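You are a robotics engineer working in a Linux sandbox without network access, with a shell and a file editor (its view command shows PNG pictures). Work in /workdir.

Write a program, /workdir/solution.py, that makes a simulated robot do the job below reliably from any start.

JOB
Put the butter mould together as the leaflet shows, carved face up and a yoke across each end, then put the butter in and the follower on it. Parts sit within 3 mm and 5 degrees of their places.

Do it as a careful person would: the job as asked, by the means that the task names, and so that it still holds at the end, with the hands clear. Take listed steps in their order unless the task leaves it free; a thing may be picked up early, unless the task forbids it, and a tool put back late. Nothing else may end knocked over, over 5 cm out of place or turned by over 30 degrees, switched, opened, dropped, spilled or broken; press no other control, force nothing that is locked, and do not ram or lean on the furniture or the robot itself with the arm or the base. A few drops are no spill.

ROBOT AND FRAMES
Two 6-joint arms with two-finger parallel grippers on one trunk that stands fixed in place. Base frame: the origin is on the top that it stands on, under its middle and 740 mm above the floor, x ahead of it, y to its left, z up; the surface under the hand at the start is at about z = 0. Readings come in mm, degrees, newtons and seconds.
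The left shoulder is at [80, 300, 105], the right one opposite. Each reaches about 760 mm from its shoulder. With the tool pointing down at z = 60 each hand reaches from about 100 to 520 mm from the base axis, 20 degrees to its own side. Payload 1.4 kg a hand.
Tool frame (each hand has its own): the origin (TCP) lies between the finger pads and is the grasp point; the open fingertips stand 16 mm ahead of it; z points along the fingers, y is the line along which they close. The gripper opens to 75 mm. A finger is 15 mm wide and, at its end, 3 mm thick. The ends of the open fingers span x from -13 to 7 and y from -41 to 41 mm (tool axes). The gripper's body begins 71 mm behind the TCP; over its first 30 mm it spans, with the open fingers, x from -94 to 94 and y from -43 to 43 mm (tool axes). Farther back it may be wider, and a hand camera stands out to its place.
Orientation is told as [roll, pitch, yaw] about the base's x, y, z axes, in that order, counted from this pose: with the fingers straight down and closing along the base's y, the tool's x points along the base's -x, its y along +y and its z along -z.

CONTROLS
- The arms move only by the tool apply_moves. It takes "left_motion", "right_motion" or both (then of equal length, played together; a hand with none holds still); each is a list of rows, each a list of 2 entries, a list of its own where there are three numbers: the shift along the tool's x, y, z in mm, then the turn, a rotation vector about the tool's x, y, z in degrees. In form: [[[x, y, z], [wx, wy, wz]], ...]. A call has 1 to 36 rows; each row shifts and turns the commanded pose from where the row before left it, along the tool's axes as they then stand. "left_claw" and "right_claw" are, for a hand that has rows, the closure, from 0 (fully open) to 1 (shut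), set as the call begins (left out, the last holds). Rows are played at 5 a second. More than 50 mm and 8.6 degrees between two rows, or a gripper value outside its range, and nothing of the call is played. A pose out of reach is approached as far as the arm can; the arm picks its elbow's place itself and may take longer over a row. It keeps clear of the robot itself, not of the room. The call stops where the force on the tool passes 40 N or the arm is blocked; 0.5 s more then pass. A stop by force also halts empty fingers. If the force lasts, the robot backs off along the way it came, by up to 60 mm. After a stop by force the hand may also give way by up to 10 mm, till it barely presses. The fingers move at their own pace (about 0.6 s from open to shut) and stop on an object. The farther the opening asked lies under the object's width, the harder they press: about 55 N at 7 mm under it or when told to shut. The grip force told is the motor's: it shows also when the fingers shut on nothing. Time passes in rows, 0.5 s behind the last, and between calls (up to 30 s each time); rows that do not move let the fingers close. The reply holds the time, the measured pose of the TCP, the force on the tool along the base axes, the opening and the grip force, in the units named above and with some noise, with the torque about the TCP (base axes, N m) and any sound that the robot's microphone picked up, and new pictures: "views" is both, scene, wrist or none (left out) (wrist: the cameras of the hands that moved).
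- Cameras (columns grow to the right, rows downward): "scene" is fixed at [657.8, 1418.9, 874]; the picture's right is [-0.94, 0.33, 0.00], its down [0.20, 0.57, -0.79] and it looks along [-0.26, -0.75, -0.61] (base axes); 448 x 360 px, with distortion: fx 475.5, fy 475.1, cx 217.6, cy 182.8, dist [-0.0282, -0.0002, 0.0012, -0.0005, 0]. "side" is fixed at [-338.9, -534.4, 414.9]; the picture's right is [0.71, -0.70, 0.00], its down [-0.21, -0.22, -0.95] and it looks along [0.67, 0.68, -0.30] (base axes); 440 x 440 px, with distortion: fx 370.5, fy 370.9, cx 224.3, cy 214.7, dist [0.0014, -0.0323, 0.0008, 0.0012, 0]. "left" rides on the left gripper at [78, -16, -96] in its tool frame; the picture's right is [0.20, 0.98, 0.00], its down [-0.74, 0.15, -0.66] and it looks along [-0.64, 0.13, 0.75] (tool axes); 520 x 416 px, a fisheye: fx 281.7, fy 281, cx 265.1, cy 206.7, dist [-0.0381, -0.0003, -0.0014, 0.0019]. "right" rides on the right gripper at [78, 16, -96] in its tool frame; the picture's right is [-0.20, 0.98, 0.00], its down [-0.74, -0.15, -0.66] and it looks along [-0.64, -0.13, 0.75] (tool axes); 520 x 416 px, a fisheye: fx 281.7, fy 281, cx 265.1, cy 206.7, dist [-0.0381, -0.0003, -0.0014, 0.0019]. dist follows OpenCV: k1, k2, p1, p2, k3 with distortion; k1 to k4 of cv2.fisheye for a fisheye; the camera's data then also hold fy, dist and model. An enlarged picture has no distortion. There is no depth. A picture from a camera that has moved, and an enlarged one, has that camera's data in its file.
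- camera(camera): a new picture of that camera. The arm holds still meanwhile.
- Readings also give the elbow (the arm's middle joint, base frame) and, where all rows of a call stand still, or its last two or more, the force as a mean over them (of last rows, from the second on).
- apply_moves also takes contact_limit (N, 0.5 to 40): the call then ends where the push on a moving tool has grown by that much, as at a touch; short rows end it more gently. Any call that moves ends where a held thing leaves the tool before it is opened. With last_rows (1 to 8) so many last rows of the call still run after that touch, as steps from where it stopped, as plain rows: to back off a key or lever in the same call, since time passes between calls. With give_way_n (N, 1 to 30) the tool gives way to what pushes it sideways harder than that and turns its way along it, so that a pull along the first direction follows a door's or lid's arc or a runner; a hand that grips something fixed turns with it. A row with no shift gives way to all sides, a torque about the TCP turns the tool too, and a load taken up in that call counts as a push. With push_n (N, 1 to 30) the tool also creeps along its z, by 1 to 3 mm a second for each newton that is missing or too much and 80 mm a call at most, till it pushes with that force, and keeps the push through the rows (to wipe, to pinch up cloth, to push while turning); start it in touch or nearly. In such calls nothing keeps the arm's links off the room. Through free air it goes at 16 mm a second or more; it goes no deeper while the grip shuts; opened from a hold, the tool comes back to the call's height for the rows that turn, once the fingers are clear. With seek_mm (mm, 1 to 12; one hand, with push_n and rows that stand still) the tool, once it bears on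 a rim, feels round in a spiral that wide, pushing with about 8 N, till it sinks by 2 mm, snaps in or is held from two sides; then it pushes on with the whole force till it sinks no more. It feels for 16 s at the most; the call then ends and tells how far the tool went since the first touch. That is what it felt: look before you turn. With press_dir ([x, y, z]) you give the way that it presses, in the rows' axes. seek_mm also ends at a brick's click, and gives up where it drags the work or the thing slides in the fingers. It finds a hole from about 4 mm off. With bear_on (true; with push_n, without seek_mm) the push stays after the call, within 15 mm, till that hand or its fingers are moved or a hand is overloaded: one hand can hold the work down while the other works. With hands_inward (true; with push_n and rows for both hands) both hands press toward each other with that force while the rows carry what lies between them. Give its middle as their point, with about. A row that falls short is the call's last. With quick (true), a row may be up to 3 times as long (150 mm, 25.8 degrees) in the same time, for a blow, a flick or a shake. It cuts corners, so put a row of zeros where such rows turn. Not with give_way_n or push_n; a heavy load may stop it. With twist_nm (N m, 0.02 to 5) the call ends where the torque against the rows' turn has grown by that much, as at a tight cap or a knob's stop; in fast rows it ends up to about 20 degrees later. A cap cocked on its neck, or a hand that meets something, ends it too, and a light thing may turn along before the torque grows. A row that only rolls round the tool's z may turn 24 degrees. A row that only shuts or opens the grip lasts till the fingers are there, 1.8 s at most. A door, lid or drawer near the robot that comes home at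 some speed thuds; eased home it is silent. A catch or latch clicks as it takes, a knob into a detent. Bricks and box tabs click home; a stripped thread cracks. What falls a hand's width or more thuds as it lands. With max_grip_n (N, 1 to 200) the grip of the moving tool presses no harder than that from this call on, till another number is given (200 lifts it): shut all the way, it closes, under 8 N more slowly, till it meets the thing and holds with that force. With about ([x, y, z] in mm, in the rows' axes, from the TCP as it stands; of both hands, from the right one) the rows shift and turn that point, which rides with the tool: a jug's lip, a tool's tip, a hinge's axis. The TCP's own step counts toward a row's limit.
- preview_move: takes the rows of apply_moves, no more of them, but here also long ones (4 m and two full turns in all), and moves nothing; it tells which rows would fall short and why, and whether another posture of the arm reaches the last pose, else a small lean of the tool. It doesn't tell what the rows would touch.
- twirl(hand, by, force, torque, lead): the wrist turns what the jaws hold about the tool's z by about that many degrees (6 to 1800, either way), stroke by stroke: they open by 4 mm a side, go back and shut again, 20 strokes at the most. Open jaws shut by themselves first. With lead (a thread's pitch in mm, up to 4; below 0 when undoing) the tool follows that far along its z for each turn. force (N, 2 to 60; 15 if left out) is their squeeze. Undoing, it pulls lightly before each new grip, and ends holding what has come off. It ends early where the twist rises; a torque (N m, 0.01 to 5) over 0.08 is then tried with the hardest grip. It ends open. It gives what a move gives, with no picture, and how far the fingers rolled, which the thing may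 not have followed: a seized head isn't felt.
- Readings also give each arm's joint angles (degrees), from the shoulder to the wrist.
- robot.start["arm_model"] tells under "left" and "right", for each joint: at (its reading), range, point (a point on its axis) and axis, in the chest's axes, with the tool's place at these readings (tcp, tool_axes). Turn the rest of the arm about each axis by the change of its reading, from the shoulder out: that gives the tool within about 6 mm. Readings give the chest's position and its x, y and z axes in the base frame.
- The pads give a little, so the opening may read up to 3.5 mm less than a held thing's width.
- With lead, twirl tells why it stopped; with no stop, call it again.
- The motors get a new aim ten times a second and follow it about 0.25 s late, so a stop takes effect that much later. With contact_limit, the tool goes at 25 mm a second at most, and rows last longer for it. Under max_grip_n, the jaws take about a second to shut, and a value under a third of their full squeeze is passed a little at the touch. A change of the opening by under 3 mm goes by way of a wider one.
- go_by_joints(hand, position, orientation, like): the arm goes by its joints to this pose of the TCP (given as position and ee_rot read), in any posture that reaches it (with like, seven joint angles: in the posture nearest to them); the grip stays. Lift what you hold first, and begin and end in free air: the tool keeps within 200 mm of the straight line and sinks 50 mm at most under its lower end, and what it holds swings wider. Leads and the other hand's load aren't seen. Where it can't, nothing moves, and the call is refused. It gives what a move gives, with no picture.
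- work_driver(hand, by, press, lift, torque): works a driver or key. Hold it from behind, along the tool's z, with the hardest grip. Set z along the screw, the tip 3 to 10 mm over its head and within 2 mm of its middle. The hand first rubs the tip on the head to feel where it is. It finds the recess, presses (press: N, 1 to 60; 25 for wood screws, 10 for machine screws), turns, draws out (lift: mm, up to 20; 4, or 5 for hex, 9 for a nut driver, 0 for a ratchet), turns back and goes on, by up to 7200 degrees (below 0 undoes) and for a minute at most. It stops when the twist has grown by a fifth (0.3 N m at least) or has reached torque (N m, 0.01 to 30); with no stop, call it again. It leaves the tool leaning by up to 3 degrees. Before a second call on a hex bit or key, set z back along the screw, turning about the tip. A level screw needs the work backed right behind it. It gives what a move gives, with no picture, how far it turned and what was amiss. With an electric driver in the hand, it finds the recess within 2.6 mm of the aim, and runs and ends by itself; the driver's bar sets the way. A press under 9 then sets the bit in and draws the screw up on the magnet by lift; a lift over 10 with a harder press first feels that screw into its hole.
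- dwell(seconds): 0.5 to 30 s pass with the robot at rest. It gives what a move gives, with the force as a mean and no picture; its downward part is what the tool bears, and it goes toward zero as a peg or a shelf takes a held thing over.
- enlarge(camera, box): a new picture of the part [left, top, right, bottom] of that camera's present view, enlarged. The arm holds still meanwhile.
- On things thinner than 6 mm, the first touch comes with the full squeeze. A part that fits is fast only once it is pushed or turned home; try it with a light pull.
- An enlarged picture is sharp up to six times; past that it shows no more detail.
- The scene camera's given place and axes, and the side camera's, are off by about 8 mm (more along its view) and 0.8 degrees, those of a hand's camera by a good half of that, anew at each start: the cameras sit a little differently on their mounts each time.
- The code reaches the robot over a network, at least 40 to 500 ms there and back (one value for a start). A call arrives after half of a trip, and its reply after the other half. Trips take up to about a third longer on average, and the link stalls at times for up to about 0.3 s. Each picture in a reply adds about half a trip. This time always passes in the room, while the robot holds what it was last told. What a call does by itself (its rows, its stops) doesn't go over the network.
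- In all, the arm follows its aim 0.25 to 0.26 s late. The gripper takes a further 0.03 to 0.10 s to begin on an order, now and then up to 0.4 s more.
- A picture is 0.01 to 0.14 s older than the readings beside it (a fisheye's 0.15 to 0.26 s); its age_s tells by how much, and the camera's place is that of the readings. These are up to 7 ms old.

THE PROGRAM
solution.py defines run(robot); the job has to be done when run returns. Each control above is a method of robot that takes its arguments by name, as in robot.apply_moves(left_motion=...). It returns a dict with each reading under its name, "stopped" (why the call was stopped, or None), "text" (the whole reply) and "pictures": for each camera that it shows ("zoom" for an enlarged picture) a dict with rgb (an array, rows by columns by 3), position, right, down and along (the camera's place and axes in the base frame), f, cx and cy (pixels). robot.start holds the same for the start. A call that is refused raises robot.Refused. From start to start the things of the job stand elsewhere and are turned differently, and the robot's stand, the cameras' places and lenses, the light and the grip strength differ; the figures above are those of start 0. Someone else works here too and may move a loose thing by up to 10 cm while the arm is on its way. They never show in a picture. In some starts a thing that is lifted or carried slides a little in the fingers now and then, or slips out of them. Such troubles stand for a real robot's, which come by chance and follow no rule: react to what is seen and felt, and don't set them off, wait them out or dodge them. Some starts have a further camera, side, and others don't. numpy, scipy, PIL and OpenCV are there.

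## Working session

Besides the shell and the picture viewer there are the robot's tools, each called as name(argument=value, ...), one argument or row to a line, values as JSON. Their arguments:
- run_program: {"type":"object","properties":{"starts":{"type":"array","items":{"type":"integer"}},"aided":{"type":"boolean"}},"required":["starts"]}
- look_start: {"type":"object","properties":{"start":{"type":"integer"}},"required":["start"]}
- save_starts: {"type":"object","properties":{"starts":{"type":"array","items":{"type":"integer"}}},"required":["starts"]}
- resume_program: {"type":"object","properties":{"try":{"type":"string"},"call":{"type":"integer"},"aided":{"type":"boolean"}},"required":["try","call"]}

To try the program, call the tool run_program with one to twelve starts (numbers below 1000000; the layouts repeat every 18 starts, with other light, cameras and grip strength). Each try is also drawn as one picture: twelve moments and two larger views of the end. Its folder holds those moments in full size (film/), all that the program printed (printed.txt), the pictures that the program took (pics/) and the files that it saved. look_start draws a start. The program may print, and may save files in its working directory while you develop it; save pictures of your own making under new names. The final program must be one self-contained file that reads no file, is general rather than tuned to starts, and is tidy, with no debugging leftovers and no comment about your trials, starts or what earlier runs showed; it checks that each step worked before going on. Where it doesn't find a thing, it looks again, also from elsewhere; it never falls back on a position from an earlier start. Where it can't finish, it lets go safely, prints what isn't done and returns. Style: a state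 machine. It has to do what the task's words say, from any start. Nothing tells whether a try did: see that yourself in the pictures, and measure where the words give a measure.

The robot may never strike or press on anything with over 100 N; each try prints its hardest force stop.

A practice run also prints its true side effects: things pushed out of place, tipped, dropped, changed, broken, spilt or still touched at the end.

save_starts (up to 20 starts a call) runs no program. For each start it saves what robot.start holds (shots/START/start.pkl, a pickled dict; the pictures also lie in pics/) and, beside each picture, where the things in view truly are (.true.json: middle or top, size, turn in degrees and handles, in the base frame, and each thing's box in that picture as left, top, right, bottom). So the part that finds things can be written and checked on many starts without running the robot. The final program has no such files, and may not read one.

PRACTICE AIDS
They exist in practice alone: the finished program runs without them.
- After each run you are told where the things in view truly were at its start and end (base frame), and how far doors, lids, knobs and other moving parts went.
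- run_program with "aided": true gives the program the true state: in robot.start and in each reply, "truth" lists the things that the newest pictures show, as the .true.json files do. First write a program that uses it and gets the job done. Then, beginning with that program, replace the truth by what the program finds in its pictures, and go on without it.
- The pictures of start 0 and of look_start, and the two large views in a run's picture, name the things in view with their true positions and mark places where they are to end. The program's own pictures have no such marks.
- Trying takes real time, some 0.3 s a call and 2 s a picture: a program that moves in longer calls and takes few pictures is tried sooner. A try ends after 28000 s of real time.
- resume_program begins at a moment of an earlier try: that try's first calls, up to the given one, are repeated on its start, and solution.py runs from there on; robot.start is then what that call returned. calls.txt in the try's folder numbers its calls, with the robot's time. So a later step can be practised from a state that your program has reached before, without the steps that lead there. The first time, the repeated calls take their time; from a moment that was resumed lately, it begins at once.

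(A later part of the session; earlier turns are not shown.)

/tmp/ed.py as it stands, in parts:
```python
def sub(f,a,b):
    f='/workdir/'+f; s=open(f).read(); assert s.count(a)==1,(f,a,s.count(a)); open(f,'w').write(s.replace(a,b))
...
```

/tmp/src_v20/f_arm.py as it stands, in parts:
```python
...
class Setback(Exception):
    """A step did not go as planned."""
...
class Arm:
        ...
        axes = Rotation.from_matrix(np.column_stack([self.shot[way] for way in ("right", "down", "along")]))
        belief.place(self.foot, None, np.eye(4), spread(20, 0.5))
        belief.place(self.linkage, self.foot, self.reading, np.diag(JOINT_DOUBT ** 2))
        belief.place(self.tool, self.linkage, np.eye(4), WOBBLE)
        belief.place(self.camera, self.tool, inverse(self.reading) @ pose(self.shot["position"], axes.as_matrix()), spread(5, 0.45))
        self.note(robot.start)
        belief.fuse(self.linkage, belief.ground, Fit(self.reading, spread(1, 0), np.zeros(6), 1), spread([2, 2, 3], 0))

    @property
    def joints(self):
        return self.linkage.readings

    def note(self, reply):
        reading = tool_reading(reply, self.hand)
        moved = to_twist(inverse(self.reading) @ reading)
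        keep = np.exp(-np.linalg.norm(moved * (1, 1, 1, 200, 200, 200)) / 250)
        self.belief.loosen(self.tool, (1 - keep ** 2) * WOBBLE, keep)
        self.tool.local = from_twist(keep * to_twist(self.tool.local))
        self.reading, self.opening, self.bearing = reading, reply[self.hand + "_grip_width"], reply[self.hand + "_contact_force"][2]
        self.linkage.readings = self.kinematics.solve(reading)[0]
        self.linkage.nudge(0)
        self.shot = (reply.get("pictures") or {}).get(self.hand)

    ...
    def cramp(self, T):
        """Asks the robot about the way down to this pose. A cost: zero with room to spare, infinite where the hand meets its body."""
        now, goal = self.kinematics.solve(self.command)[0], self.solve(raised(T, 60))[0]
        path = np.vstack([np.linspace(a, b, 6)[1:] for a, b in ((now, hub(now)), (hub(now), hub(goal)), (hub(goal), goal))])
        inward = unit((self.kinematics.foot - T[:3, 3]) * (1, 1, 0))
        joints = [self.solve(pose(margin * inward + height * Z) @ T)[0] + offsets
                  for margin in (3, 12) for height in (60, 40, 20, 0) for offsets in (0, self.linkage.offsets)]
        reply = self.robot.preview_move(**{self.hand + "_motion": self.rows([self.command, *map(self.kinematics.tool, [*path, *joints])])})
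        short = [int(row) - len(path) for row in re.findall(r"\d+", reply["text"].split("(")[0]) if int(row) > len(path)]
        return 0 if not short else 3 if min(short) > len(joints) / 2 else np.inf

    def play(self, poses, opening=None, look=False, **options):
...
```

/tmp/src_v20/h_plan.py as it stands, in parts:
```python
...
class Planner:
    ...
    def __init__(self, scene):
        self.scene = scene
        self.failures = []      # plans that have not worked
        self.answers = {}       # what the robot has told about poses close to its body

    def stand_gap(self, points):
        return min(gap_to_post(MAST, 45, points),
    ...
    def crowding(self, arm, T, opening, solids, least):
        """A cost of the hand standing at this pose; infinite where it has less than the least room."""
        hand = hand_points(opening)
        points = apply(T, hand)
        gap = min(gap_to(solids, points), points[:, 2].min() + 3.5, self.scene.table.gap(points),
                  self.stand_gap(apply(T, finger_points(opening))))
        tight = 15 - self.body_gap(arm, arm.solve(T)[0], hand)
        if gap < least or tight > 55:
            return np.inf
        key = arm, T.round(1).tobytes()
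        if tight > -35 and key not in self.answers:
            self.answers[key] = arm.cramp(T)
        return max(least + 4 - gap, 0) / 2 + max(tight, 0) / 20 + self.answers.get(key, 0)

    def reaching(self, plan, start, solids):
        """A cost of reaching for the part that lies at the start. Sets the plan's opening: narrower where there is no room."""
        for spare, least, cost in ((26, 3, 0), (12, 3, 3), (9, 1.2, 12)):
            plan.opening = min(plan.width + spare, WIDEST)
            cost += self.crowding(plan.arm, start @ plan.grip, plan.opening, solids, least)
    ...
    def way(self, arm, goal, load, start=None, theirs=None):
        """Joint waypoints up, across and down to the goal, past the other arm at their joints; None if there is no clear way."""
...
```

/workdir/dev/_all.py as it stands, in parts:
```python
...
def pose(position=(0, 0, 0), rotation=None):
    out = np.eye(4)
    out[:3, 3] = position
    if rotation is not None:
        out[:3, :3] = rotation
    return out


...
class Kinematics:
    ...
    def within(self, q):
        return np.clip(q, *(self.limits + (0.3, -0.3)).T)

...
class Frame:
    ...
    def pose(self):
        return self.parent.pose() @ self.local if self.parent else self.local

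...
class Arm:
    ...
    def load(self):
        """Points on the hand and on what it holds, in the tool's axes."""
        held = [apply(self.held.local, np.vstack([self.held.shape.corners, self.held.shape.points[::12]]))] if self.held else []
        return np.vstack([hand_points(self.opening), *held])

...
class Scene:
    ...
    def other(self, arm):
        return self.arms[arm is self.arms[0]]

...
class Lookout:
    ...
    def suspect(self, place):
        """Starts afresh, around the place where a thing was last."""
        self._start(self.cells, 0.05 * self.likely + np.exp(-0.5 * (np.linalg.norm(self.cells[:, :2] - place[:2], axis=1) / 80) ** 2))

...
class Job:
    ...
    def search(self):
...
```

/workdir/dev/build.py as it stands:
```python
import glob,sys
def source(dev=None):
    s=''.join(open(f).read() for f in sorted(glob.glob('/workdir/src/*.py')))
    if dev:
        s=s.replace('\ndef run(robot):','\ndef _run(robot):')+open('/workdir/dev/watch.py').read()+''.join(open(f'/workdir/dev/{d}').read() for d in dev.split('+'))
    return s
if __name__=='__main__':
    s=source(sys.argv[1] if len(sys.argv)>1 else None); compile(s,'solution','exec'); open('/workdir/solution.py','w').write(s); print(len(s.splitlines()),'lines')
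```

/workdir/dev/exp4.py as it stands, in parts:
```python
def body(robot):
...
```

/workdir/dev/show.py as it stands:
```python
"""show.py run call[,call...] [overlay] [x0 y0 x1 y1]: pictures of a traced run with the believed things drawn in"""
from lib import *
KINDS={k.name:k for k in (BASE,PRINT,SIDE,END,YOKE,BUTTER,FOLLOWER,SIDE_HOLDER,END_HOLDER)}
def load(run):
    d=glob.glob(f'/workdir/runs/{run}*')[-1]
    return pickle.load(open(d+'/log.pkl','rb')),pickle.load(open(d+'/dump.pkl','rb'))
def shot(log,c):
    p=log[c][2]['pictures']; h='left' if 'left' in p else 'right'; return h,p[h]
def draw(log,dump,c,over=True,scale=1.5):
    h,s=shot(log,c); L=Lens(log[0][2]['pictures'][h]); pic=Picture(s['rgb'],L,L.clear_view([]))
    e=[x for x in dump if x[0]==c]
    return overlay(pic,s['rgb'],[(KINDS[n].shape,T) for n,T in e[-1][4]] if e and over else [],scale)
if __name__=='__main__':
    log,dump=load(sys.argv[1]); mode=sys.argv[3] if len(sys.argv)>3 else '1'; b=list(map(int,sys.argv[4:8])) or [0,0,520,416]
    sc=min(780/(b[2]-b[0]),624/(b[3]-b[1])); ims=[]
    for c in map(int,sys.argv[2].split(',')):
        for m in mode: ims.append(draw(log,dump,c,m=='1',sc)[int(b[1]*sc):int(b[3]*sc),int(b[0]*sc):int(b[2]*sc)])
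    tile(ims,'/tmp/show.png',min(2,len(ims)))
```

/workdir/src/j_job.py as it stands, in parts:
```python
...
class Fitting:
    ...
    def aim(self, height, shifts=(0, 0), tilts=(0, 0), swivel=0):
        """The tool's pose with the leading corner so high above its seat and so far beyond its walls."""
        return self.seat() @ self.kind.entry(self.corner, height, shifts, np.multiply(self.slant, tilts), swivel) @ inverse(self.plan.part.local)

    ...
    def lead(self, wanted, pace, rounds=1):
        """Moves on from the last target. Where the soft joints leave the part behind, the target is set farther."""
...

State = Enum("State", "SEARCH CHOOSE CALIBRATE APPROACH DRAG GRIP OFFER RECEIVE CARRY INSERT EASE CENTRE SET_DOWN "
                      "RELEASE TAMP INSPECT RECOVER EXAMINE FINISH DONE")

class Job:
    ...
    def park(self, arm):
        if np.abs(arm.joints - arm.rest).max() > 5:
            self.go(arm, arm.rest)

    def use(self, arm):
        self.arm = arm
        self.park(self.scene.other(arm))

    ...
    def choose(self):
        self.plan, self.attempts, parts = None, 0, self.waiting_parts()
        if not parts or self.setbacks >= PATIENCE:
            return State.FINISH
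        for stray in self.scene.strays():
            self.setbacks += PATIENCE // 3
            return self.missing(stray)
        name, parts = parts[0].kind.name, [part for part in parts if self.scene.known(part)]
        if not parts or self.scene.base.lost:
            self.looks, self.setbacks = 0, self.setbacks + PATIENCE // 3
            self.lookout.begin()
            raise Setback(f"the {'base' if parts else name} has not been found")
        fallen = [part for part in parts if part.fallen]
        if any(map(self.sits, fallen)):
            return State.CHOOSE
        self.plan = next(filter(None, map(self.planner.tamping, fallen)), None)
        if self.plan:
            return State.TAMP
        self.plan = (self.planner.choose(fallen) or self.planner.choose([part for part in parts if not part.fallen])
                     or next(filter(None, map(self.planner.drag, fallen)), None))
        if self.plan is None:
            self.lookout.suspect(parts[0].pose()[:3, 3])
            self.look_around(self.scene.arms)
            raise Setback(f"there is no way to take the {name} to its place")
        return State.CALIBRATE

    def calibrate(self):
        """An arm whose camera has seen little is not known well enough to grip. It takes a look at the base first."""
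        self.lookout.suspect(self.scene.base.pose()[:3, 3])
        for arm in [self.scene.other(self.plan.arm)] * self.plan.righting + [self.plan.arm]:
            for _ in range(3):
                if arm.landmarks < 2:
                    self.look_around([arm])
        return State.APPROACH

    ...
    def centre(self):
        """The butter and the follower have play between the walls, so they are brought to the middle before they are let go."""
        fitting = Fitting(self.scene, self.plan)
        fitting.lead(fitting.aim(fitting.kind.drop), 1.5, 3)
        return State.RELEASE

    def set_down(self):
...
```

View /workdir/runs/028_start599/film.png

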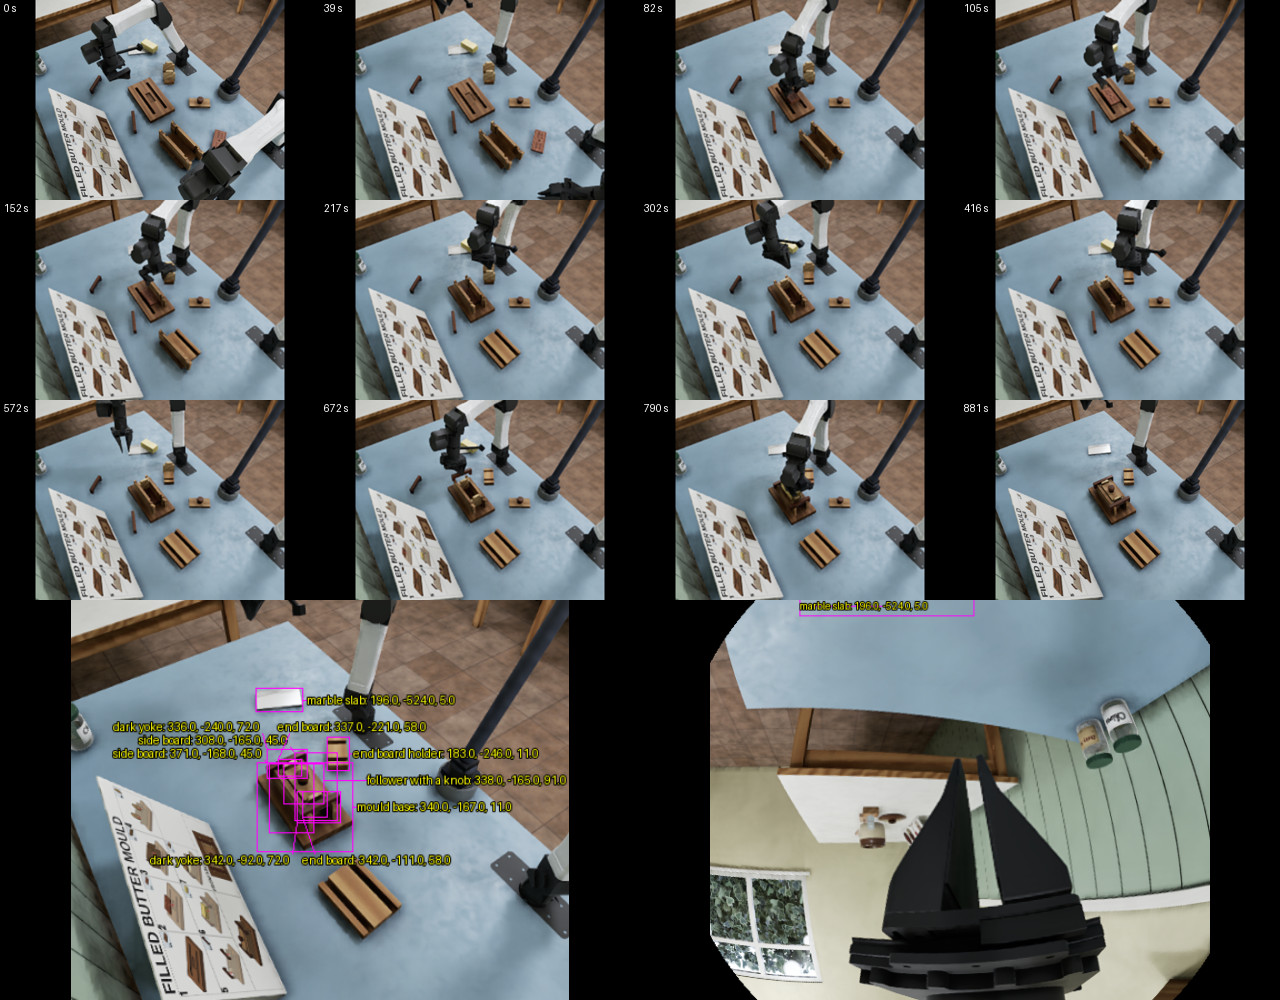

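```bash
cd /workdir; cat dev/replay.py; python3 - <<'E'
import pickle,collections,re
log=pickle.load(open('runs/028_start599/log.pkl','rb'))
for i in list(range(136,175))+list(range(1131,1142)):
    n,k,r=log[i]
    print(i,n,(r['text'][:230].replace('\n',' ') if n=='preview_move' else ''))
E
```

```text
"""replay.py [-v] runs...: perception only, driven by a traced run's log"""
from show import *
from multiprocessing import Pool
V='-v' in sys.argv; HUES='-h' in sys.argv
np.set_printoptions(precision=1,suppress=True,linewidth=190)
def go(run):
    d=glob.glob(f'/workdir/runs/{run}')[-1]; log=pickle.load(open(d+'/log.pkl','rb')); s=int(run.split('start')[1]); out=[]; hues=[]; dump=[]
    states=[(int(a),b) for a,b in re.findall(r'\[(\d+) \d+s\] == (\w+)',open(d+'/trace.txt').read())]
    S=Scene(Stub(log[0][2])); fits=[]; f0=Picture.fit; t0=Scene.track; sp0=Belief.surprise; c=0; info={}; stats=[]
    def fit(self,sh,e,*a,**k): r=f0(self,sh,e,*a,**k); fits.append((r,e)); return r
    def sur(self,*a): info['s']=sp0(self,*a); return info['s']
    def track(self,pic,arm,t):
        fits.clear(); info['s']=0; r=t0(self,pic,arm,t); F=[(f,e) for f,e in fits if f]
        if r and HUES: hues.append((t.kind.name,*pic.colour(self.bulk(t),inverse(arm.camera.pose())@t.pose(),self.solids(arm.camera.pose(),[t,*self.riders(t)]))))
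        if r: stats.append(info['s'])
        if F and (r is False or info['s']>3.5 or V and (t is arm.held or t.parent or t is S.base)):
            out.append('  %d %s %s%s %s s%.1f '%(c,arm.hand[0],t.kind.name,'(held)'*(t is arm.held),r,info['s'])+' '.join('q%.2f %s'%(f.quality,tw(inverse(e)@f.pose)) for f,e in F))
        return r
    Picture.fit=fit; Scene.track=track; Belief.surprise=sur
    for a in S.arms: S.study(a)
    last=None; T0=time.process_time(); n=0
    for c,(name,k,r) in enumerate(log):
        if name!='apply_moves': continue
        arm=S.arms['right_motion' in k]; state=[b for a,b in states if a<c][-1]; arm.note(r); claw=k.get(arm.hand+'_claw')
        near=lambda: min((t for t in S.things if t.kind.width and S.known(t)),key=lambda t:np.linalg.norm(apply(t.pose(),(0,0,t.kind.holds[0][1]))-apply(arm.tool.pose(),(0,0,PAD))))
        if claw==1 and state=='GRIP':
            p=near()
            if abs(arm.opening-p.kind.width+1.5)<3.5:
                if p.parent: S.belief.loosen(p.parent,NUDGED)
                S.attach(p,arm.tool,GRIPPED); arm.held=p
        elif claw is not None and claw<1 and arm.held:
            p=last=arm.held; arm.held=None
            g=min((g for gs in p.kind.seats for g in gs),key=lambda g:np.linalg.norm(tw(inverse(S.base.pose()@g)@p.pose())))
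            if state!='RELEASE': break
            if np.linalg.norm((S.base.pose()@g-p.pose())[:2,3])<20: S.belief.loosen(S.base,NUDGED); S.belief.place(p,S.base,g,spread(1,1))
            else: S.attach(p,None,spread([2,2,1],[.5,.5,2]))
        if arm.shot is not None:
            foc=[near()] if state=='GRIP' else [last] if state=='INSPECT' else []
            S.study(arm,*foc); n+=1
            dump.append((c,arm.hand,'',0,[(t.kind.name,inverse(arm.camera.pose())@t.pose()) for t in S.things if S.known(t)]))
            if state=='INSPECT' and V: out.append('  %d sits %s %s'%(c,last.kind.name,tw(inverse(g)@last.local)))
            if V and state in('SEARCH','APPROACH'): out.append('  %d %s doubt %s'%(c,arm.hand,np.sqrt(np.diag(S.belief.expect(arm.tool,S.belief.ground)[1]))/[1,1,1,DEG,DEG,DEG]))
    pickle.dump(dump,open(f'/tmp/dump_{run}.pkl','wb'))
    err=[(t.kind.name[:6],min(((t.pose()-G)[:3,3] for kk,G in true_poses(s) if kk is t.kind),key=np.linalg.norm)) for t in S.things if t.parent is None and not t.lost]
    out.append('%s cpu/pic %.1f surprise med %.1f lost %s err '%(run,(time.process_time()-T0)/n,np.median(stats),[t.kind.name for t in S.things if t.lost])+' '.join('%s %.1f'%(a,np.linalg.norm(b)) for a,b in err))
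    return '\n'.join(out),hues
if __name__=='__main__':
    R=Pool(6,maxtasksperchild=1).map(go,[a for a in sys.argv[1:] if a[0]!='-'],1); H=sum((h for _,h in R),[])
    for o,_ in R: print(o)
    for k in sorted({h[0] for h in H}): print(k,np.percentile([h[1:] for h in H if h[0]==k],[0,5,50,95,100],axis=0).T.round(2).tolist())
136 preview_move right hand would fall short: row 29, 30, 31 (row 29: the arm would meet the robot's body; short by 5.0 mm and 1.0 degrees; no clear posture reaches the last pose from here; it does with the tool turned by [-3.0, 15.0, -1.0] degree
137 preview_move right hand would fall short: row 23, 29, 30, 31 (row 23: the arm would meet the robot's body; short by 11.0 mm and 3.0 degrees; no clear posture reaches the last pose from here; it does with the tool turned by [-24.0, 16.0, -7.0] 
138 preview_move right hand would fall short: row 31 (row 31: the arm would meet the robot's body; short by 14.0 mm and 4.0 degrees; no clear posture reaches the last pose from here; it does with the tool turned by [-3.0, 15.0, -1.0] degrees about
139 preview_move right hand would fall short: row 23, 29, 30, 31 (row 23: the arm would meet the robot's body; short by 7.0 mm and 2.0 degrees; no clear posture reaches the last pose from here; it does with the tool turned by [-24.0, 16.0, -7.0] d
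140 preview_move right hand would fall short: row 29, 30, 31 (row 29: the arm would meet the robot's body; short by 3.0 mm and 1.0 degrees; no clear posture reaches the last pose from here; it does with the tool turned by [-24.0, 16.0, -7.0] degre
141 preview_move right hand would fall short: row 25, 31 (row 25: joint 4 at its end (1 is at the shoulder); short by 6.0 mm and 1.0 degrees; no clear posture reaches the last pose from here; it does with the tool turned by [-13.0, 8.0, -2.0] degr
142 preview_move right hand would fall short: row 23, 29, 30, 31 (row 23: the arm would meet the robot's body; short by 15.0 mm and 4.0 degrees; no clear posture reaches the last pose from here; it does with the tool turned by [-24.0, 15.0, -10.0]
143 preview_move right hand would fall short: row 23, 25, 29, 30, 31 (row 23: the arm would meet the robot's body; short by 11.0 mm and 3.0 degrees; no clear posture reaches the last pose from here; it does with the tool turned by [-5.0, 29.0, -7.
144 preview_move right hand would fall short: row 31 (row 31: the arm would meet the robot's body; short by 10.0 mm and 3.0 degrees; no clear posture reaches the last pose from here; it does with the tool turned by [-13.0, 8.0, 0.0] degrees about 
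145 preview_move right hand would fall short: row 25, 31 (row 25: joint 4 at its end (1 is at the shoulder); short by 5.0 mm and 1.0 degrees; no clear posture reaches the last pose from here; it does with the tool turned by [-13.0, 8.0, 0.0] degre
146 preview_move right hand would fall short: row 17, 25, 31 (row 17: joint 4 at its end (1 is at the shoulder); short by 5.0 mm and 1.0 degrees; no clear posture reaches the last pose from here; it does with the tool turned by [-13.0, 8.0, 0.0] d
147 apply_moves 
148 preview_move right hand would fall short: row 21, 22, 23, 25, 27, 28, 29, 30, 31 (row 21: the arm would meet the robot's body; short by 4.0 mm and 1.0 degrees; no clear posture reaches the last pose from here)
149 preview_move right hand would fall short: row 21, 22, 23, 24, 25, 27, 28, 29, 30, 31 (row 21: the arm would meet the robot's body; short by 11.0 mm and 3.0 degrees; no clear posture reaches the last pose from here)
150 preview_move right hand would fall short: row 21, 23, 27, 28, 29, 30, 31 (row 21: the arm would meet the robot's body; short by 3.0 mm and 1.0 degrees; no clear posture reaches the last pose from here)
151 preview_move right hand would fall short: row 21, 22, 23, 27, 28, 29, 30, 31 (row 21: the arm would meet the robot's body; short by 6.0 mm and 2.0 degrees; no clear posture reaches the last pose from here)
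152 preview_move right hand would fall short: row 22, 23, 25, 27, 28, 29, 30, 31 (row 22: the arm would meet the robot's body; short by 15.0 mm and 2.0 degrees; no clear posture reaches the last pose from here)
153 preview_move right hand would fall short: row 23, 25, 27, 29, 30, 31 (row 23: the arm would meet the robot's body; short by 9.0 mm and 2.0 degrees; no clear posture reaches the last pose from here)
154 preview_move right hand would fall short: row 21, 22, 23, 24, 25, 27, 28, 29, 30, 31 (row 21: the arm would meet the robot's body; short by 13.0 mm and 4.0 degrees; no clear posture reaches the last pose from here)
155 preview_move right hand would fall short: row 21, 22, 23, 25, 27, 28, 29, 30, 31 (row 21: the arm would meet the robot's body; short by 6.0 mm and 2.0 degrees; no clear posture reaches the last pose from here)
156 preview_move right hand would fall short: row 23, 25, 27, 29, 30, 31 (row 23: the arm would meet the robot's body; short by 8.0 mm and 2.0 degrees; no clear posture reaches the last pose from here; it does with the tool turned by [16.0, 25.0, 
157 preview_move right hand would fall short: row 23, 25, 27, 29, 30, 31 (row 23: the arm would meet the robot's body; short by 6.0 mm and 2.0 degrees; no clear posture reaches the last pose from here)
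158 preview_move right hand would fall short: row 17, 23, 25, 27, 29, 30, 31 (row 17: joint 4 at its end (1 is at the shoulder); short by 6.0 mm and 2.0 degrees; no clear posture reaches the last pose from here)
159 preview_move every row is in reach
160 preview_move every row is in reach
161 preview_move every row is in reach
162 preview_move every row is in reach
163 preview_move right hand would fall short: row 17, 25, 27, 29, 31 (row 17: joint 4 at its end (1 is at the shoulder); short by 3.0 mm and 1.0 degrees; no clear posture reaches the last pose from here; it does with the tool turned by [-25.0, 16.
164 preview_move every row is in reach
165 preview_move every row is in reach
166 preview_move every row is in reach
167 preview_move right hand would fall short: row 17, 25, 27, 29, 31 (row 17: joint 4 at its end (1 is at the shoulder); short by 8.0 mm and 2.0 degrees; no clear posture reaches the last pose from here; it does with the tool turned by [16.0, 25.0
168 preview_move every row is in reach
169 preview_move right hand would fall short: row 17, 25, 27, 29, 31 (row 17: joint 4 at its end (1 is at the shoulder); short by 9.0 mm and 3.0 degrees; no clear posture reaches the last pose from here; it does with the tool turned by [-12.0, 8.0
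170 preview_move every row is in reach
171 preview_move right hand would fall short: row 17, 25, 27, 29, 31 (row 17: joint 4 at its end (1 is at the shoulder); short by 12.0 mm and 3.0 degrees; no clear posture reaches the last pose from here)
172 preview_move right hand would fall short: row 17, 24, 25, 27, 29, 31 (row 17: joint 4 at its end (1 is at the shoulder); short by 14.0 mm and 4.0 degrees; no clear posture reaches the last pose from here; it does with the tool turned by [8.0, 
173 preview_move right hand would fall short: row 17, 24, 25, 27, 29 (row 17: joint 4 at its end (1 is at the shoulder); short by 15.0 mm and 4.0 degrees; no clear posture reaches the last pose from here; it does with the tool turned by [-12.0, 8.
174 preview_move every row is in reach
1131 apply_moves 
1132 apply_moves 
1133 preview_move right hand would fall short: row 23, 29, 30, 31 (row 23: the arm would meet the robot's body; short by 7.0 mm and 2.0 degrees; no clear posture reaches the last pose from here; it does with the tool turned by [-25.0, 16.0, -4.0] d
1134 preview_move right hand would fall short: row 22, 23, 27, 28, 29, 30, 31 (row 22: the arm would meet the robot's body; short by 14.0 mm and 2.0 degrees; no clear posture reaches the last pose from here; it does with the tool turned by [-24.0, 
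1135 preview_move right hand would fall short: row 29, 30, 31 (row 29: the arm would meet the robot's body; short by 7.0 mm and 2.0 degrees; no clear posture reaches the last pose from here; it does with the tool turned by [-25.0, 16.0, -4.0] degre
1136 preview_move right hand would fall short: row 22, 23, 28, 29, 30, 31 (row 22: the arm would meet the robot's body; short by 24.0 mm and 4.0 degrees; no clear posture reaches the last pose from here; it does with the tool turned by [-23.0, 15.0
1137 preview_move right hand would fall short: row 22, 23, 25, 29, 30, 31 (row 22: the arm would meet the robot's body; short by 10.0 mm and 2.0 degrees; no clear posture reaches the last pose from here; it does with the tool turned by [-5.0, 29.0,
1138 preview_move right hand would fall short: row 29, 31 (row 29: the arm would meet the robot's body; short by 5.0 mm and 1.0 degrees; no clear posture reaches the last pose from here; it does with the tool turned by [-13.0, 8.0, 0.0] degrees abo
1139 preview_move right hand would fall short: row 31 (row 31: the arm would meet the robot's body; short by 9.0 mm and 2.0 degrees; no clear posture reaches the last pose from here; it does with the tool turned by [-13.0, 8.0, 0.0] degrees about t
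1140 preview_move right hand would fall short: row 25, 31 (row 25: joint 4 at its end (1 is at the shoulder); short by 7.0 mm and 2.0 degrees; no clear posture reaches the last pose from here; it does with the tool turned by [-13.0, 8.0, 0.0] degre
1141 apply_moves 
```

```bash
cd /workdir; grep "butter" runs/028_start607/trace.txt | cut -c1-190 | head -30; python3 - <<'E'
import pickle,collections,re
log=pickle.load(open('/workdir/runs/028_start607/log.pkl','rb'))
for i in list(range(221,236))+list(range(373,380)):
    n,k,r=log[i]
    print(i,n,list(k)[:2],(r['text'][:200].replace('\n',' ') if n=='preview_move' else ''))
E
```

```text
[0 0s]   found butter [ 459.  -226.2   -3.2] 108 tilt 4
[229 476s] !! Setback there is no way to take the butter to its place
[262 500s] !! Setback there is no way to take the butter to its place
[305 526s] !! Setback there is no way to take the butter to its place
[313 543s] !! Setback there is no way to take the butter to its place
[336 563s] !! Setback there is no way to take the butter to its place
[375 587s] !! Setback there is no way to take the butter to its place
[378 591s] plan butter right x 0 lean 35 seat 0 cost 4.1 [ 455.4 -221.5    0.1]
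[378 591s] == CALIBRATE butter
[378 591s] == APPROACH butter
[380 600s] == GRIP butter
[384 608s] == CARRY butter
[385 613s]   track butter True s1.9 q0.70 [ 0.5 -1.8  1.1 -0.1 -0.8  0.6] q0.71 [ 0.9 -1.9  1.3 -0.1 -0.9  0.7]
[385 613s] == INSERT butter
[386 615s]   track butter True s0.6 q0.63 [ 0.5 -0.3  0.3 -0.3 -0.2  0.1] q0.63 [ 0.7 -0.4  0.4 -0.3 -0.3  0.2]
[401 638s]   track butter True s2.1 q0.74 [ 0.8 -0.1 -0.4  0.1  1.6  0.1]
[401 638s]   HELDFIT butter m4.1 [-2.5 -1.8  1.   0.2  2.1 -0. ]
[401 638s] == CENTRE butter
[403 641s] == RELEASE butter
[405 644s] == TAMP butter
[408 652s] == INSPECT butter
[409 653s]   track butter True s1.6 q0.81 [-0.5  0.8 -3.8  0.9 -0.7 -0.9]
[410 658s]   track butter True s1.1 q0.99 [ 0.9 -0.7  1.4 -0.1  0.6  0.1]
[410 658s] sits butter [ 1.4 -0.2 -1.5  0.3 -0.2 -1.1] m2.5 True
221 apply_moves ['views', 'left_claw'] 
222 preview_move ['right_motion'] right hand would fall short: row 13, 14, 15, 16, 17, 18, 19, 20, 21, 22, 23, 24, 25, 26, 27, 28, 29, 30, 31 (row 13: the arm would meet the other arm; short by 41.0 mm and 6.0 degrees; no clear postur
223 preview_move ['right_motion'] right hand would fall short: row 13, 14, 15, 16, 17, 18, 19, 20, 21, 22, 23, 24, 25, 26, 27, 28, 29, 30, 31 (row 13: the arm would meet the other arm; short by 28.0 mm and 5.0 degrees; another posture
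224 preview_move ['right_motion'] right hand would fall short: row 14, 15, 16, 17, 18, 19, 20, 21, 22, 23, 24, 25, 26, 27, 28, 29, 30, 31 (row 14: the arm would meet the other arm; short by 14.0 mm and 3.0 degrees; another posture of 
225 preview_move ['left_motion'] every row is in reach
226 preview_move ['left_motion'] every row is in reach
227 preview_move ['left_motion'] every row is in reach
228 preview_move ['left_motion'] every row is in reach
229 apply_moves ['views', 'left_claw'] 
230 apply_moves ['views', 'max_grip_n'] 
231 apply_moves ['views', 'left_motion'] 
232 preview_move ['right_motion'] right hand would fall short: row 12, 13, 14, 15, 16, 17, 18, 19, 20, 21, 22, 23, 24, 25, 26, 27, 28, 29, 30, 31 (row 12: the arm would meet the other arm; short by 14.0 mm and 2.0 degrees; another pos
233 preview_move ['right_motion'] right hand would fall short: row 13, 14, 15, 16, 17, 18, 19, 20, 21, 22, 23, 24, 25, 26, 27, 28, 29, 30, 31 (row 13: the arm would meet the other arm; short by 20.0 mm and 4.0 degrees; another posture
234 preview_move ['right_motion'] right hand would fall short: row 14, 15, 16, 17, 18, 19, 20, 21, 22, 23, 24, 25, 26, 27, 28, 29, 30, 31 (row 14: the arm would meet the other arm; short by 46.0 mm and 10.0 degrees; another posture of
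235 preview_move ['left_motion'] every row is in reach
373 preview_move ['right_motion'] every row is in reach
374 preview_move ['right_motion'] right hand would fall short: row 21, 22, 23, 24, 25, 27, 28, 29, 30, 31 (row 21: the arm would meet the robot's body; short by 8.0 mm and 3.0 degrees; no clear posture reaches the last pose from here;
375 apply_moves ['views', 'left_claw'] 
376 apply_moves ['views', 'max_grip_n'] 
377 apply_moves ['views', 'left_motion'] 
378 preview_move ['right_motion'] right hand would fall short: row 14, 15, 16, 17, 18, 19, 20, 21, 22, 23, 24, 25, 26, 27, 28, 29, 30, 31 (row 14: the arm would meet the other arm; short by 36.0 mm and 6.0 degrees; another posture of 
379 apply_moves ['views', 'left_motion'] 
```

```bash
cd /workdir; for s in 599 601 603 605 607 609 610 611 612 613 614 615; do echo "-- $s"; grep -A14 "HELDFIT follower" runs/028_start$s/trace.txt | grep "HELDFIT\|want\|sits" | cut -c10-140; done; python3 - <<'E'
import pickle,collections,re,glob
C=collections.Counter()
for d in sorted(glob.glob('/workdir/runs/02[78]_*')):
    c=collections.Counter()
    for n,k,r in pickle.load(open(d+'/log.pkl','rb')):
        if n=='preview_move':
            m=re.search(r'\(row \d+: ([^;]*)',r['text']); c[m.group(1)[:38] if m else r['text'][:12]]+=1
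    print(d[-3:],dict(c))
E
```

```text
-- 599
s]   HELDFIT follower m1.9 [ 1.4  0.8  0.4  0.2 -0.3  0.3]
s]    glide want [0. 0. 0.] got [-0.5  0.1  0.9] [-0.   0.   0.3] F [1.9 1.7 2.7]
s] sits follower [ 1.2  0.8  0.3  0.9 -0.4  0.4] m1.9 True
-- 601
]   HELDFIT follower m3.4 [ 1.1  2.8  0.2  1.1 -0.9  0. ]
]    glide want [0. 0. 0.] got [-0.8  2.7  0.9] [-0.5  0.4  0.1] F [ 0.9 -0.1  0.9]
]    glide want [ 0.7 -2.3  0. ] got [-0.4  0.7  1. ] [-0.4  0.2  0.1] F [ 0.4 -0.  -0.2]
] sits follower [ 0.2  1.3  0.2  1.2 -0.8  0.3] m2.0 True
-- 603
]   HELDFIT follower m2.1 [ 1.5  0.5  0.6 -0.1 -0.5  0.3]
]    glide want [0. 0. 0.] got [-1.6  0.3  1.3] [0.  0.3 0.2] F [ 2.5  1.4 -1. ]
]    glide want [ 1.3 -0.4  0. ] got [-0.4 -0.3  1.7] [-0.   0.2  0.1] F [-2.3 -0.6  1.9]
] sits follower [0.8 0.2 0.4 0.3 0.2 0.1] m1.0 True
-- 605
]   HELDFIT follower m1.7 [-0.3 -1.2 -0.5 -0.6 -0.7 -0.3]
]    glide want [-0. -0.  0.] got [ 0.  -0.1  0.9] [ 0.1 -0.   0.1] F [ 2.   0.4 -0.6]
] sits follower [-0.1 -0.1  0.4 -0.3 -0.2  0.5] m0.8 True
-- 607
]   HELDFIT follower m1.2 [ 0.8  0.2 -0.1  0.1 -0.   0.5]
]    glide want [ 0.  0. -0.] got [-0.1 -0.9  0.4] [-0.   0.   0.1] F [ 0.9 -1.3 -1.1]
] sits follower [ 0.4 -0.6  0.2  0.8 -0.4  0.2] m1.2 True
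-- 609
]   HELDFIT follower m2.6 [-2.3 -0.9 -0.6  0.   0.3  0.2]
]    glide want [0. 0. 0.] got [-0.6 -0.1 -0.2] [-0.   0.3  0.3] F [ 0.6  1.7 -2.1]
] sits follower [-0.9 -0.5 -0.  -1.2  0.4  0.3] m1.4 True
-- 610
]   HELDFIT follower m2.7 [ 2.   1.3  0.3 -1.1 -0.4 -0.1]
]    glide want [ 0.  0. -0.] got [-1.7 -1.4  0.7] [ 0.2  0.3 -0.2] F [-1.3 -2.3  2.7]
]    glide want [1.4 1.  0. ] got [-0.3 -1.9  0.5] [ 0.4  0.3 -0.1] F [-2.2 -1.4  2.4]
]    glide want [1.7 2.4 0. ] got [ 0.1 -1.   0.1] [ 0.8  0.4 -0.2] F [-1.6 -2.   1.9]
] sits follower [ 0.7  1.9 -1.1  0.9 -0.7 -0.1] m2.9 True
-- 611
]   HELDFIT follower m2.0 [ 1.3  1.4 -0.4 -0.2 -0.3  0.1]
]    glide want [-0.  0.  0.] got [-1.   1.2  0.3] [-0.   0.2  0.2] F [ 0.6  0.5 -1.1]
]    glide want [ 0.9 -1.2 -0. ] got [0.2 0.2 0.5] [-0.1 -0.   0.2] F [ 1.1  0.5 -0.6]
] sits follower [-0.1  1.  -0.1  0.2 -1.4  0.6] m2.0 True
-- 612
]   HELDFIT follower m3.1 [ 2.1  1.5  1.   0.4 -0.4  0.3]
]    glide want [0. 0. 0.] got [-1.5  0.2  1.1] [-0.2  0.4  0. ] F [1.6 0.3 3.1]
]    glide want [ 1.2 -0.2 -0. ] got [-0.3 -0.7  1. ] [ 0.1  0.6 -0.1] F [-0.8 -1.   0.9]
] sits follower [ 1.1 -0.1  0.7  0.1 -0.  -0. ] m1.4 True
-- 613
]   HELDFIT follower m2.1 [ 0.4  0.5  1.2  0.8 -0.  -0.7]
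]    glide want [-0.  0.  0.] got [0.1 0.6 1.5] [ 0.   0.3 -0.4] F [0.  0.1 7.1]
]    glide want [ 0.  -0.8 -0. ] got [-0.  -0.4  1.2] [ 0.2  0.2 -0.2] F [1.8 0.6 4.4]
] sits follower [ 0.9  0.4  1.4  0.4  0.1 -0.5] m2.2 True
-- 614
]   HELDFIT follower m2.2 [ 1.6  0.8 -0.7 -0.2 -0.4 -0.2]
]    glide want [0. 0. 0.] got [-1.4 -1.  -0.4] [ 0.2  0.2 -0.2] F [-0.2 -0.6  0.5]
]    glide want [ 1.2  0.6 -0. ] got [-1.1 -0.8 -0.4] [ 0.3  0.3 -0.2] F [-2.8 -0.9  3. ]
]    glide want [ 2.1  1.2 -0. ] got [ 0.1 -0.4 -0.3] [ 0.3  0.3 -0.2] F [-1.5 -1.4  0.5]
] sits follower [ 0.3  0.6 -0.3 -0.9 -0.2  0. ] m1.3 True
-- 615
]   HELDFIT follower m3.8 [-1.1  3.3  0.8  0.5  0.1  0.1]
]    glide want [-0.  0. -0.] got [-0.9  2.2  1.2] [-0.5  0.1  0.2] F [1.8 0.7 3.6]
]    glide want [ 0.7 -1.6 -0. ] got [-0.6  1.3  1.3] [-0.6  0.1  0.2] F [0.2 0.5 2.3]
]    glide want [ 1.1 -2.5 -0. ] got [-0.5  0.8  1.3] [-0.5  0.1  0.1] F [-0.1  1.7  1. ]
] sits follower [ 0.7  1.2  2.4  2.5  0.  -0.3] m3.9 False
] sits follower [ 0.   1.5  2.   2.7 -0.1 -0.4] m3.6 False
]   HELDFIT follower m3.3 [-1.1  0.9  0.9 -2.6  0.2  0.1]
]   HELDFIT follower m3.3 [-1.1  0.9  0.9 -2.6  0.2  0.1]
]    glide want [0. 0. 1.] got [-1.4 -0.5  1.2] [-0.   0.4 -0. ] F [-0.9 -0.7  3.7]
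]    glide want [1.1 0.4 1. ] got [-1.4 -0.4  1.2] [0.4 0.3 0. ] F [-1.4 -0.4  2.5]
]    glide want [ 1.1  0.3 -2.5] got [-1.3  0.4  0. ] [ 0.4  0.5 -0.1] F [-2.2 -1.1 10.5]
]    glide want [-1.3  0.4  0. ] got [-1.6  0.4  0.3] [ 0.4  0.5 -0.1] F [0.9 0.1 5.5]
]   HELDFIT follower m3.3 [-2.4  0.7  0.5  1.   1.5 -0.1]
] sits follower [-1.2  1.5  1.5  0.5 -1.1  0.2] m3.5 False
] sits follower [-1.3  1.3  1.2  0.7 -0.9  0.1] m3.0 True
502 {'every row is': 21}
503 {'every row is': 5, 'the arm would meet the other arm': 7}
504 {'every row is': 18}
505 {'the arm would meet the other arm': 6, 'every row is': 11}
506 {"the arm would meet the robot's body": 8, 'every row is': 5}
507 {'every row is': 8}
508 {'every row is': 43, 'joint 4 at its end (1 is at the should': 2, "the arm would meet the robot's body": 12}
510 {'every row is': 29, 'the arm would meet the other arm': 1}
512 {'every row is': 18}
514 {'every row is': 20, 'joint 4 at its end (1 is at the should': 1}
516 {'every row is': 18, "the arm would meet the robot's body": 2}
518 {'every row is': 3}
599 {'every row is': 643, "the arm would meet the robot's body": 226, 'joint 4 at its end (1 is at the should': 131, 'the arm would meet the other arm': 4}
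601 {"the arm would meet the robot's body": 93, 'every row is': 8}
603 {'every row is': 40, "the arm would meet the robot's body": 21}
605 {'every row is': 127, "the arm would meet the robot's body": 1}
607 {'every row is': 115, 'the arm would meet the other arm': 16, "the arm would meet the robot's body": 52, 'joint 4 at its end (1 is at the should': 1}
609 {'every row is': 20, "the arm would meet the robot's body": 6}
610 {'every row is': 11, 'the arm would meet the other arm': 1}
611 {'every row is': 7, "the arm would meet the robot's body": 5, 'the arm would meet the other arm': 7}
612 {'every row is': 22}
613 {'every row is': 15, 'the arm would meet the other arm': 8, "the arm would meet the robot's body": 1}
614 {"the arm would meet the robot's body": 12, 'every row is': 4}
615 {'every row is': 11}
```

```bash
cd /workdir; cp -r src /tmp/src_v21; cat > /tmp/e22.py <<'E'
exec(open('/tmp/ed.py').read())
sub('src/f_arm.py','''        """Asks the robot about the way down to this pose. A cost: zero with room to spare, infinite where the hand meets its body."""''',
'''        """Asks the robot about the way down to this pose.

        A cost: zero with room to spare, infinite where the hand meets its body. None where the other arm is in the way.
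        """''')
sub('src/f_arm.py','''        reply = self.robot.preview_move(**{self.hand + "_motion": self.rows([self.command, *map(self.kinematics.tool, [*path, *joints])])})
        short = [int(row) - len(path) for row in re.findall(r"\\d+", reply["text"].split("(")[0]) if int(row) > len(path)]
        return 0 if not short else 3 if min(short) > len(joints) / 2 else np.inf
''','''        poses = map(self.kinematics.tool, self.kinematics.within(np.vstack([path, joints])))
        rows, _, reason = self.robot.preview_move(**{self.hand + "_motion": self.rows([self.command, *poses])})["text"].partition("(")
        short = [int(row) - len(path) for row in re.findall(r"\\d+", rows) if int(row) > len(path)]
        if short and "other arm" in reason:
            return None
        return 0 if not short else 3 if min(short) > len(joints) / 2 else np.inf
''')
sub('src/h_plan.py','''        self.answers = {}       # what the robot has told about poses close to its body
''','''        self.answers = {}       # what the robot has told about poses close to its body
        self.hindered = False   # such a pose was turned down only because the other arm stood there
''')
sub('src/h_plan.py','''        if tight > -35 and key not in self.answers:
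            self.answers[key] = arm.cramp(T)
        return max(least + 4 - gap, 0) / 2 + max(tight, 0) / 20 + self.answers.get(key, 0)
''','''        if tight > -35 and key not in self.answers:
            answer = arm.cramp(T)
            if answer is None:
                self.hindered = True
                return np.inf
            self.answers[key] = answer
        return max(least + 4 - gap, 0) / 2 + max(tight, 0) / 20 + self.answers.get(key, 0)
''')
sub('src/f_arm.py','''    def note(self, reply):''','''    @property
    def parked(self):
        return np.abs(self.joints - self.rest).max() <= 5

    def note(self, reply):''')
sub('src/j_job.py','''        if np.abs(arm.joints - arm.rest).max() > 5:
''','''        if not arm.parked:
''')
sub('src/j_job.py','''        self.plan = next(filter(None, map(self.planner.tamping, fallen)), None)
''','''        self.planner.hindered = False
        self.plan = next(filter(None, map(self.planner.tamping, fallen)), None)
''')
sub('src/j_job.py','''        if self.plan is None:
            self.lookout.suspect(parts[0].pose()[:3, 3])
''','''        if self.planner.hindered and not all(arm.parked for arm in self.scene.arms):
            return State.MAKE_ROOM
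        if self.plan is None:
            self.lookout.suspect(parts[0].pose()[:3, 3])
''')
sub('src/j_job.py','''    def calibrate(self):''','''    def make_room(self):
        """Parks the arms, so that neither stands in the way of what is planned for the other."""
        self.use(self.arm)
        self.park(self.arm)
        if not self.arm.parked:
            raise Setback(f"the {self.arm.hand} arm has not made room")
        return State.CHOOSE

    def calibrate(self):''')
sub('src/j_job.py','''"SEARCH CHOOSE CALIBRATE APPROACH DRAG GRIP OFFER RECEIVE CARRY INSERT EASE CENTRE SET_DOWN "
                      "RELEASE TAMP''','''"SEARCH CHOOSE MAKE_ROOM CALIBRATE APPROACH DRAG GRIP OFFER RECEIVE CARRY INSERT EASE CENTRE "
                      "SET_DOWN RELEASE TAMP''')
sub('src/j_job.py','''        fitting.lead(fitting.aim(fitting.kind.drop), 1.5, 3)
''','''        fitting.lead(fitting.aim(fitting.kind.drop), 1.5, 3)
        fitting.lead(fitting.aim(fitting.kind.drop or -2), 1.5)
''')
sub('src/j_job.py','''        if not self.arm.parked:
            raise Setback(f"the {self.arm.hand} arm has not made room")''','''        if not all(arm.parked for arm in self.scene.arms):
            raise Setback("the arms have not got out of each other's way")''')
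E
python3 /tmp/e22.py; python3 dev/build.py trace.py; grep -n "preview_move" -B2 -A8 dev/mock2.py dev/fake.py dev/mock1.py 2>/dev/null | cut -c1-170 | head -50; cat dev/mock2.py | cut -c1-200 | tail -25
```

```text
2534 lines
        arm.landmarks+=1; return self.things
    M["Scene"].splay=lambda *a:0; M["Scene"].examine=lambda *a:print("view ok") or True; M["Scene"].study=study; M['Scene'].find_fallen=lambda *a:False; M['Scene'].track=lambda *a,**k:True; M['Arm'].p
    class R:
        Refused=RuntimeError; start=st; cmd={h:tool_reading(st,h) for h in HANDS}; w={h:75 for h in HANDS}; t=0; K={h:Kinematics(st,h) for h in HANDS}; pics=0; low=99
        def __getattr__(s,n):
            def f(**k):
                r=dict(st,stopped=None,text='every row is in reach',pictures={})
                for i,h in enumerate(HANDS):
                    if n=='apply_moves' and h+'_motion' in k:
                        assert 0<len(k[h+'_motion'])<=36; R.t+=len(k[h+'_motion'])/5+.8; R.pics+=k['views']=='wrist'
                        arm=job[0].arms[i]
                        if h+'_claw' in k:
                            s.w[h]=75*(1-k[h+'_claw'])
                            if s.w[h]==0: s.w[h]=min((t for t in job[0].things if t.kind.width),key=lambda t:np.linalg.norm(apply(t.pose(),(0,0,t.kind.holds[0][1]))-s.cmd[h][:3,3])).kind.width-1
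                        for a,b in k[h+'_motion']:
                            assert np.linalg.norm(a)<50 and np.linalg.norm(b)<8.6,(a,b)
                            s.cmd[h]=s.cmd[h]@from_twist(np.r_[a,np.array(b)*DEG]); room=s.K[h].solve(s.cmd[h])[1]
                            if room<0: print('  room',room.round(1),M['_ST']['calls'])
                            g=gap_to(job[0].solids(without=[t for t in job[0].things if job[0].known(t) and np.linalg.norm(t.pose()[:2,3]-s.cmd[h][:2,3])<55 and t.kind.width]),apply(s.cmd[h],hand_poin
                            if g<-1.5: P=apply(s.cmd[h],hand_points(s.w[h])); print('  gap',round(g,1),M['_ST']['calls'],[(t.kind.name,hand_points(s.w[h])[t.shape.distance(apply(inverse(t.pose()),P)).
                    T=s.cmd[h]; r[h+'_position']=T[:3,3]; r[h+'_ee_rot']=Rotation.from_matrix(T[:3,:3]@DOWN).as_euler('xyz',degrees=True); r[h+'_grip_width']=s.w[h]; r['t']=R.t; r[h+'_contact_force']=
                return r
            return f
    M['_ST']['calls']=0; M['run'](R()); print(s,'sim time %.0f'%R.t,'pics',R.pics)
for s in sys.argv[1:]: go(int(s))
```

```bash
cd /workdir/dev; python3 - <<'E'
s=open('mock2.py').read()
a="                r=dict(st,stopped=None,text='every row is in reach',pictures={})\n"
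b=a+"""                if n=='preview_move' and not job[0].arms['left_motion' in k].parked:
                    r['text']='right hand would fall short: row 13, 14, 20, 31 (row 13: the arm would meet the other arm; short by 41.0 mm'; print('hindered')
"""
assert a in s; open('mock3.py','w').write(s.replace(a,b))
E
for s in 13 5 9; do (mkdir -p /tmp/mk$s; timeout 250 python3 mock3.py $s > /tmp/mk$s/out.txt 2>&1 &); done; sleep 3; for i in $(seq 1 50); do pgrep -f mock3.py >/dev/null || break; sleep 3; done; for s in 13 5 9; do grep -v "gap\|view ok\|not in its seat" /tmp/mk$s/out.txt | uniq -c | tail -12 | cut -c1-160; done; grep -c MAKE_ROOM trace.txt
```

```text
      1 The mould is together, with the butter and the follower in it.
      1 real 33 s cpu 32 s calls 722 pics 4
      1 13 sim time 1470 pics 143
      1 The mould is together, with the butter and the follower in it.
      1 real 28 s cpu 28 s calls 544 pics 4
      1 5 sim time 1101 pics 115
      1 Traceback (most recent call last):
      1   File "/workdir/dev/mock3.py", line 2, in <module>
      1     from lib import *
      1   File "/workdir/dev/lib.py", line 8, in <module>
      1     cv2.setNumThreads(1)
      1     ^^^
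      1 NameError: name 'cv2' is not defined
grep: trace.txt: No such file or directory
```

```bash
cd /workdir/dev; head -12 mock3.py | cut -c1-420; grep -c hindered /tmp/mk13/out.txt /tmp/mk5/out.txt; head -9 lib.py
```

```text
"""kinematic mock with faked vision: checks the logic only"""
from lib import *
import build,os
os.chdir('/tmp'); M={}; exec(compile(build.source('trace.py'),'solution','exec'),M)
def go(s):
    st=pickle.load(open(f'/workdir/shots/{s}/start.pkl','rb')); TS=true_scene(s); job=[]
    def study(self,arm,*focus):
        job[:]=[self]; self.n=getattr(self,'n',0)+1; self.table.limit=TS.table.limit; self.table.votes[:]=1
        if self.n>3:
            for t,u in zip(self.things,TS.things):
                if t.lost and t.local is None: self.belief.place(t,None,u.local,spread(1,1)); t.lost=False
        arm.landmarks+=1; return self.things
/tmp/mk13/out.txt:0
/tmp/mk5/out.txt:0
import os
for v in('OMP_NUM_THREADS','OPENBLAS_NUM_THREADS'): os.environ[v]='1'
import sys,pickle,time,glob,json
sys.path.insert(0,'/workdir/dev')
import build
open('/workdir/dev/_all.py','w').write(build.source())
from _all import *
cv2.setNumThreads(1)
np.set_printoptions(precision=2,suppress=True,linewidth=190)
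```

```bash
cd /workdir/dev; grep -o "M\['Arm'\].*" mock3.py | cut -c1-300; sed -i "s/not job\[0\].arms\['left_motion' in k\].parked/not all(a.parked for a in job[0].arms) and sys._getframe().f_back and any(f.name=='choose' for f in __import__('traceback').extract_stack())/" mock3.py; timeout 200 python3 mock3.py 5 | grep -v "gap\|view ok\|not in its seat" | uniq -c | tail -12 | cut -c1-160; grep -c MAKE_ROOM /tmp/trace.txt; grep -A3 MAKE_ROOM /tmp/trace.txt | head -12
```

```text
M['Arm'].picture=lambda s:None; M['Arm'].cramp=lambda a,T:0 if fake_oracle(a,T) else np.inf
      1 The mould is together, with the butter and the follower in it.
      1 real 24 s cpu 24 s calls 544 pics 4
      1 5 sim time 1101 pics 115
0
```

```bash
cd /workdir/dev; sed -i "s/; M\['Arm'\].cramp=lambda a,T:0 if fake_oracle(a,T) else np.inf//" mock3.py; timeout 200 python3 mock3.py 5 | grep -v "gap\|view ok\|not in its seat" | uniq -c | tail -12 | cut -c1-160; grep -c MAKE_ROOM /tmp/trace.txt; grep -A3 MAKE_ROOM /tmp/trace.txt | head -12
```

```text
   2153 hindered
      1 The mould is together, with the butter and the follower in it.
      1 real 61 s cpu 61 s calls 2712 pics 4
      1 5 sim time 1112 pics 115
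2
[2014 411s] == MAKE_ROOM end board
[2015 414s] == CHOOSE 
[2023 414s] plan end board right x 0 lean 14 seat 1 cost 0.4 [ 195.3 -224.8    8. ]
[2023 414s] == CALIBRATE end board
--
[2676 1052s] == MAKE_ROOM follower
[2677 1056s] == CHOOSE 
[2682 1056s] plan follower right x 0 lean 7 seat 0 cost 0.5 [158. -28.   0.]
[2682 1056s] == CALIBRATE follower
```

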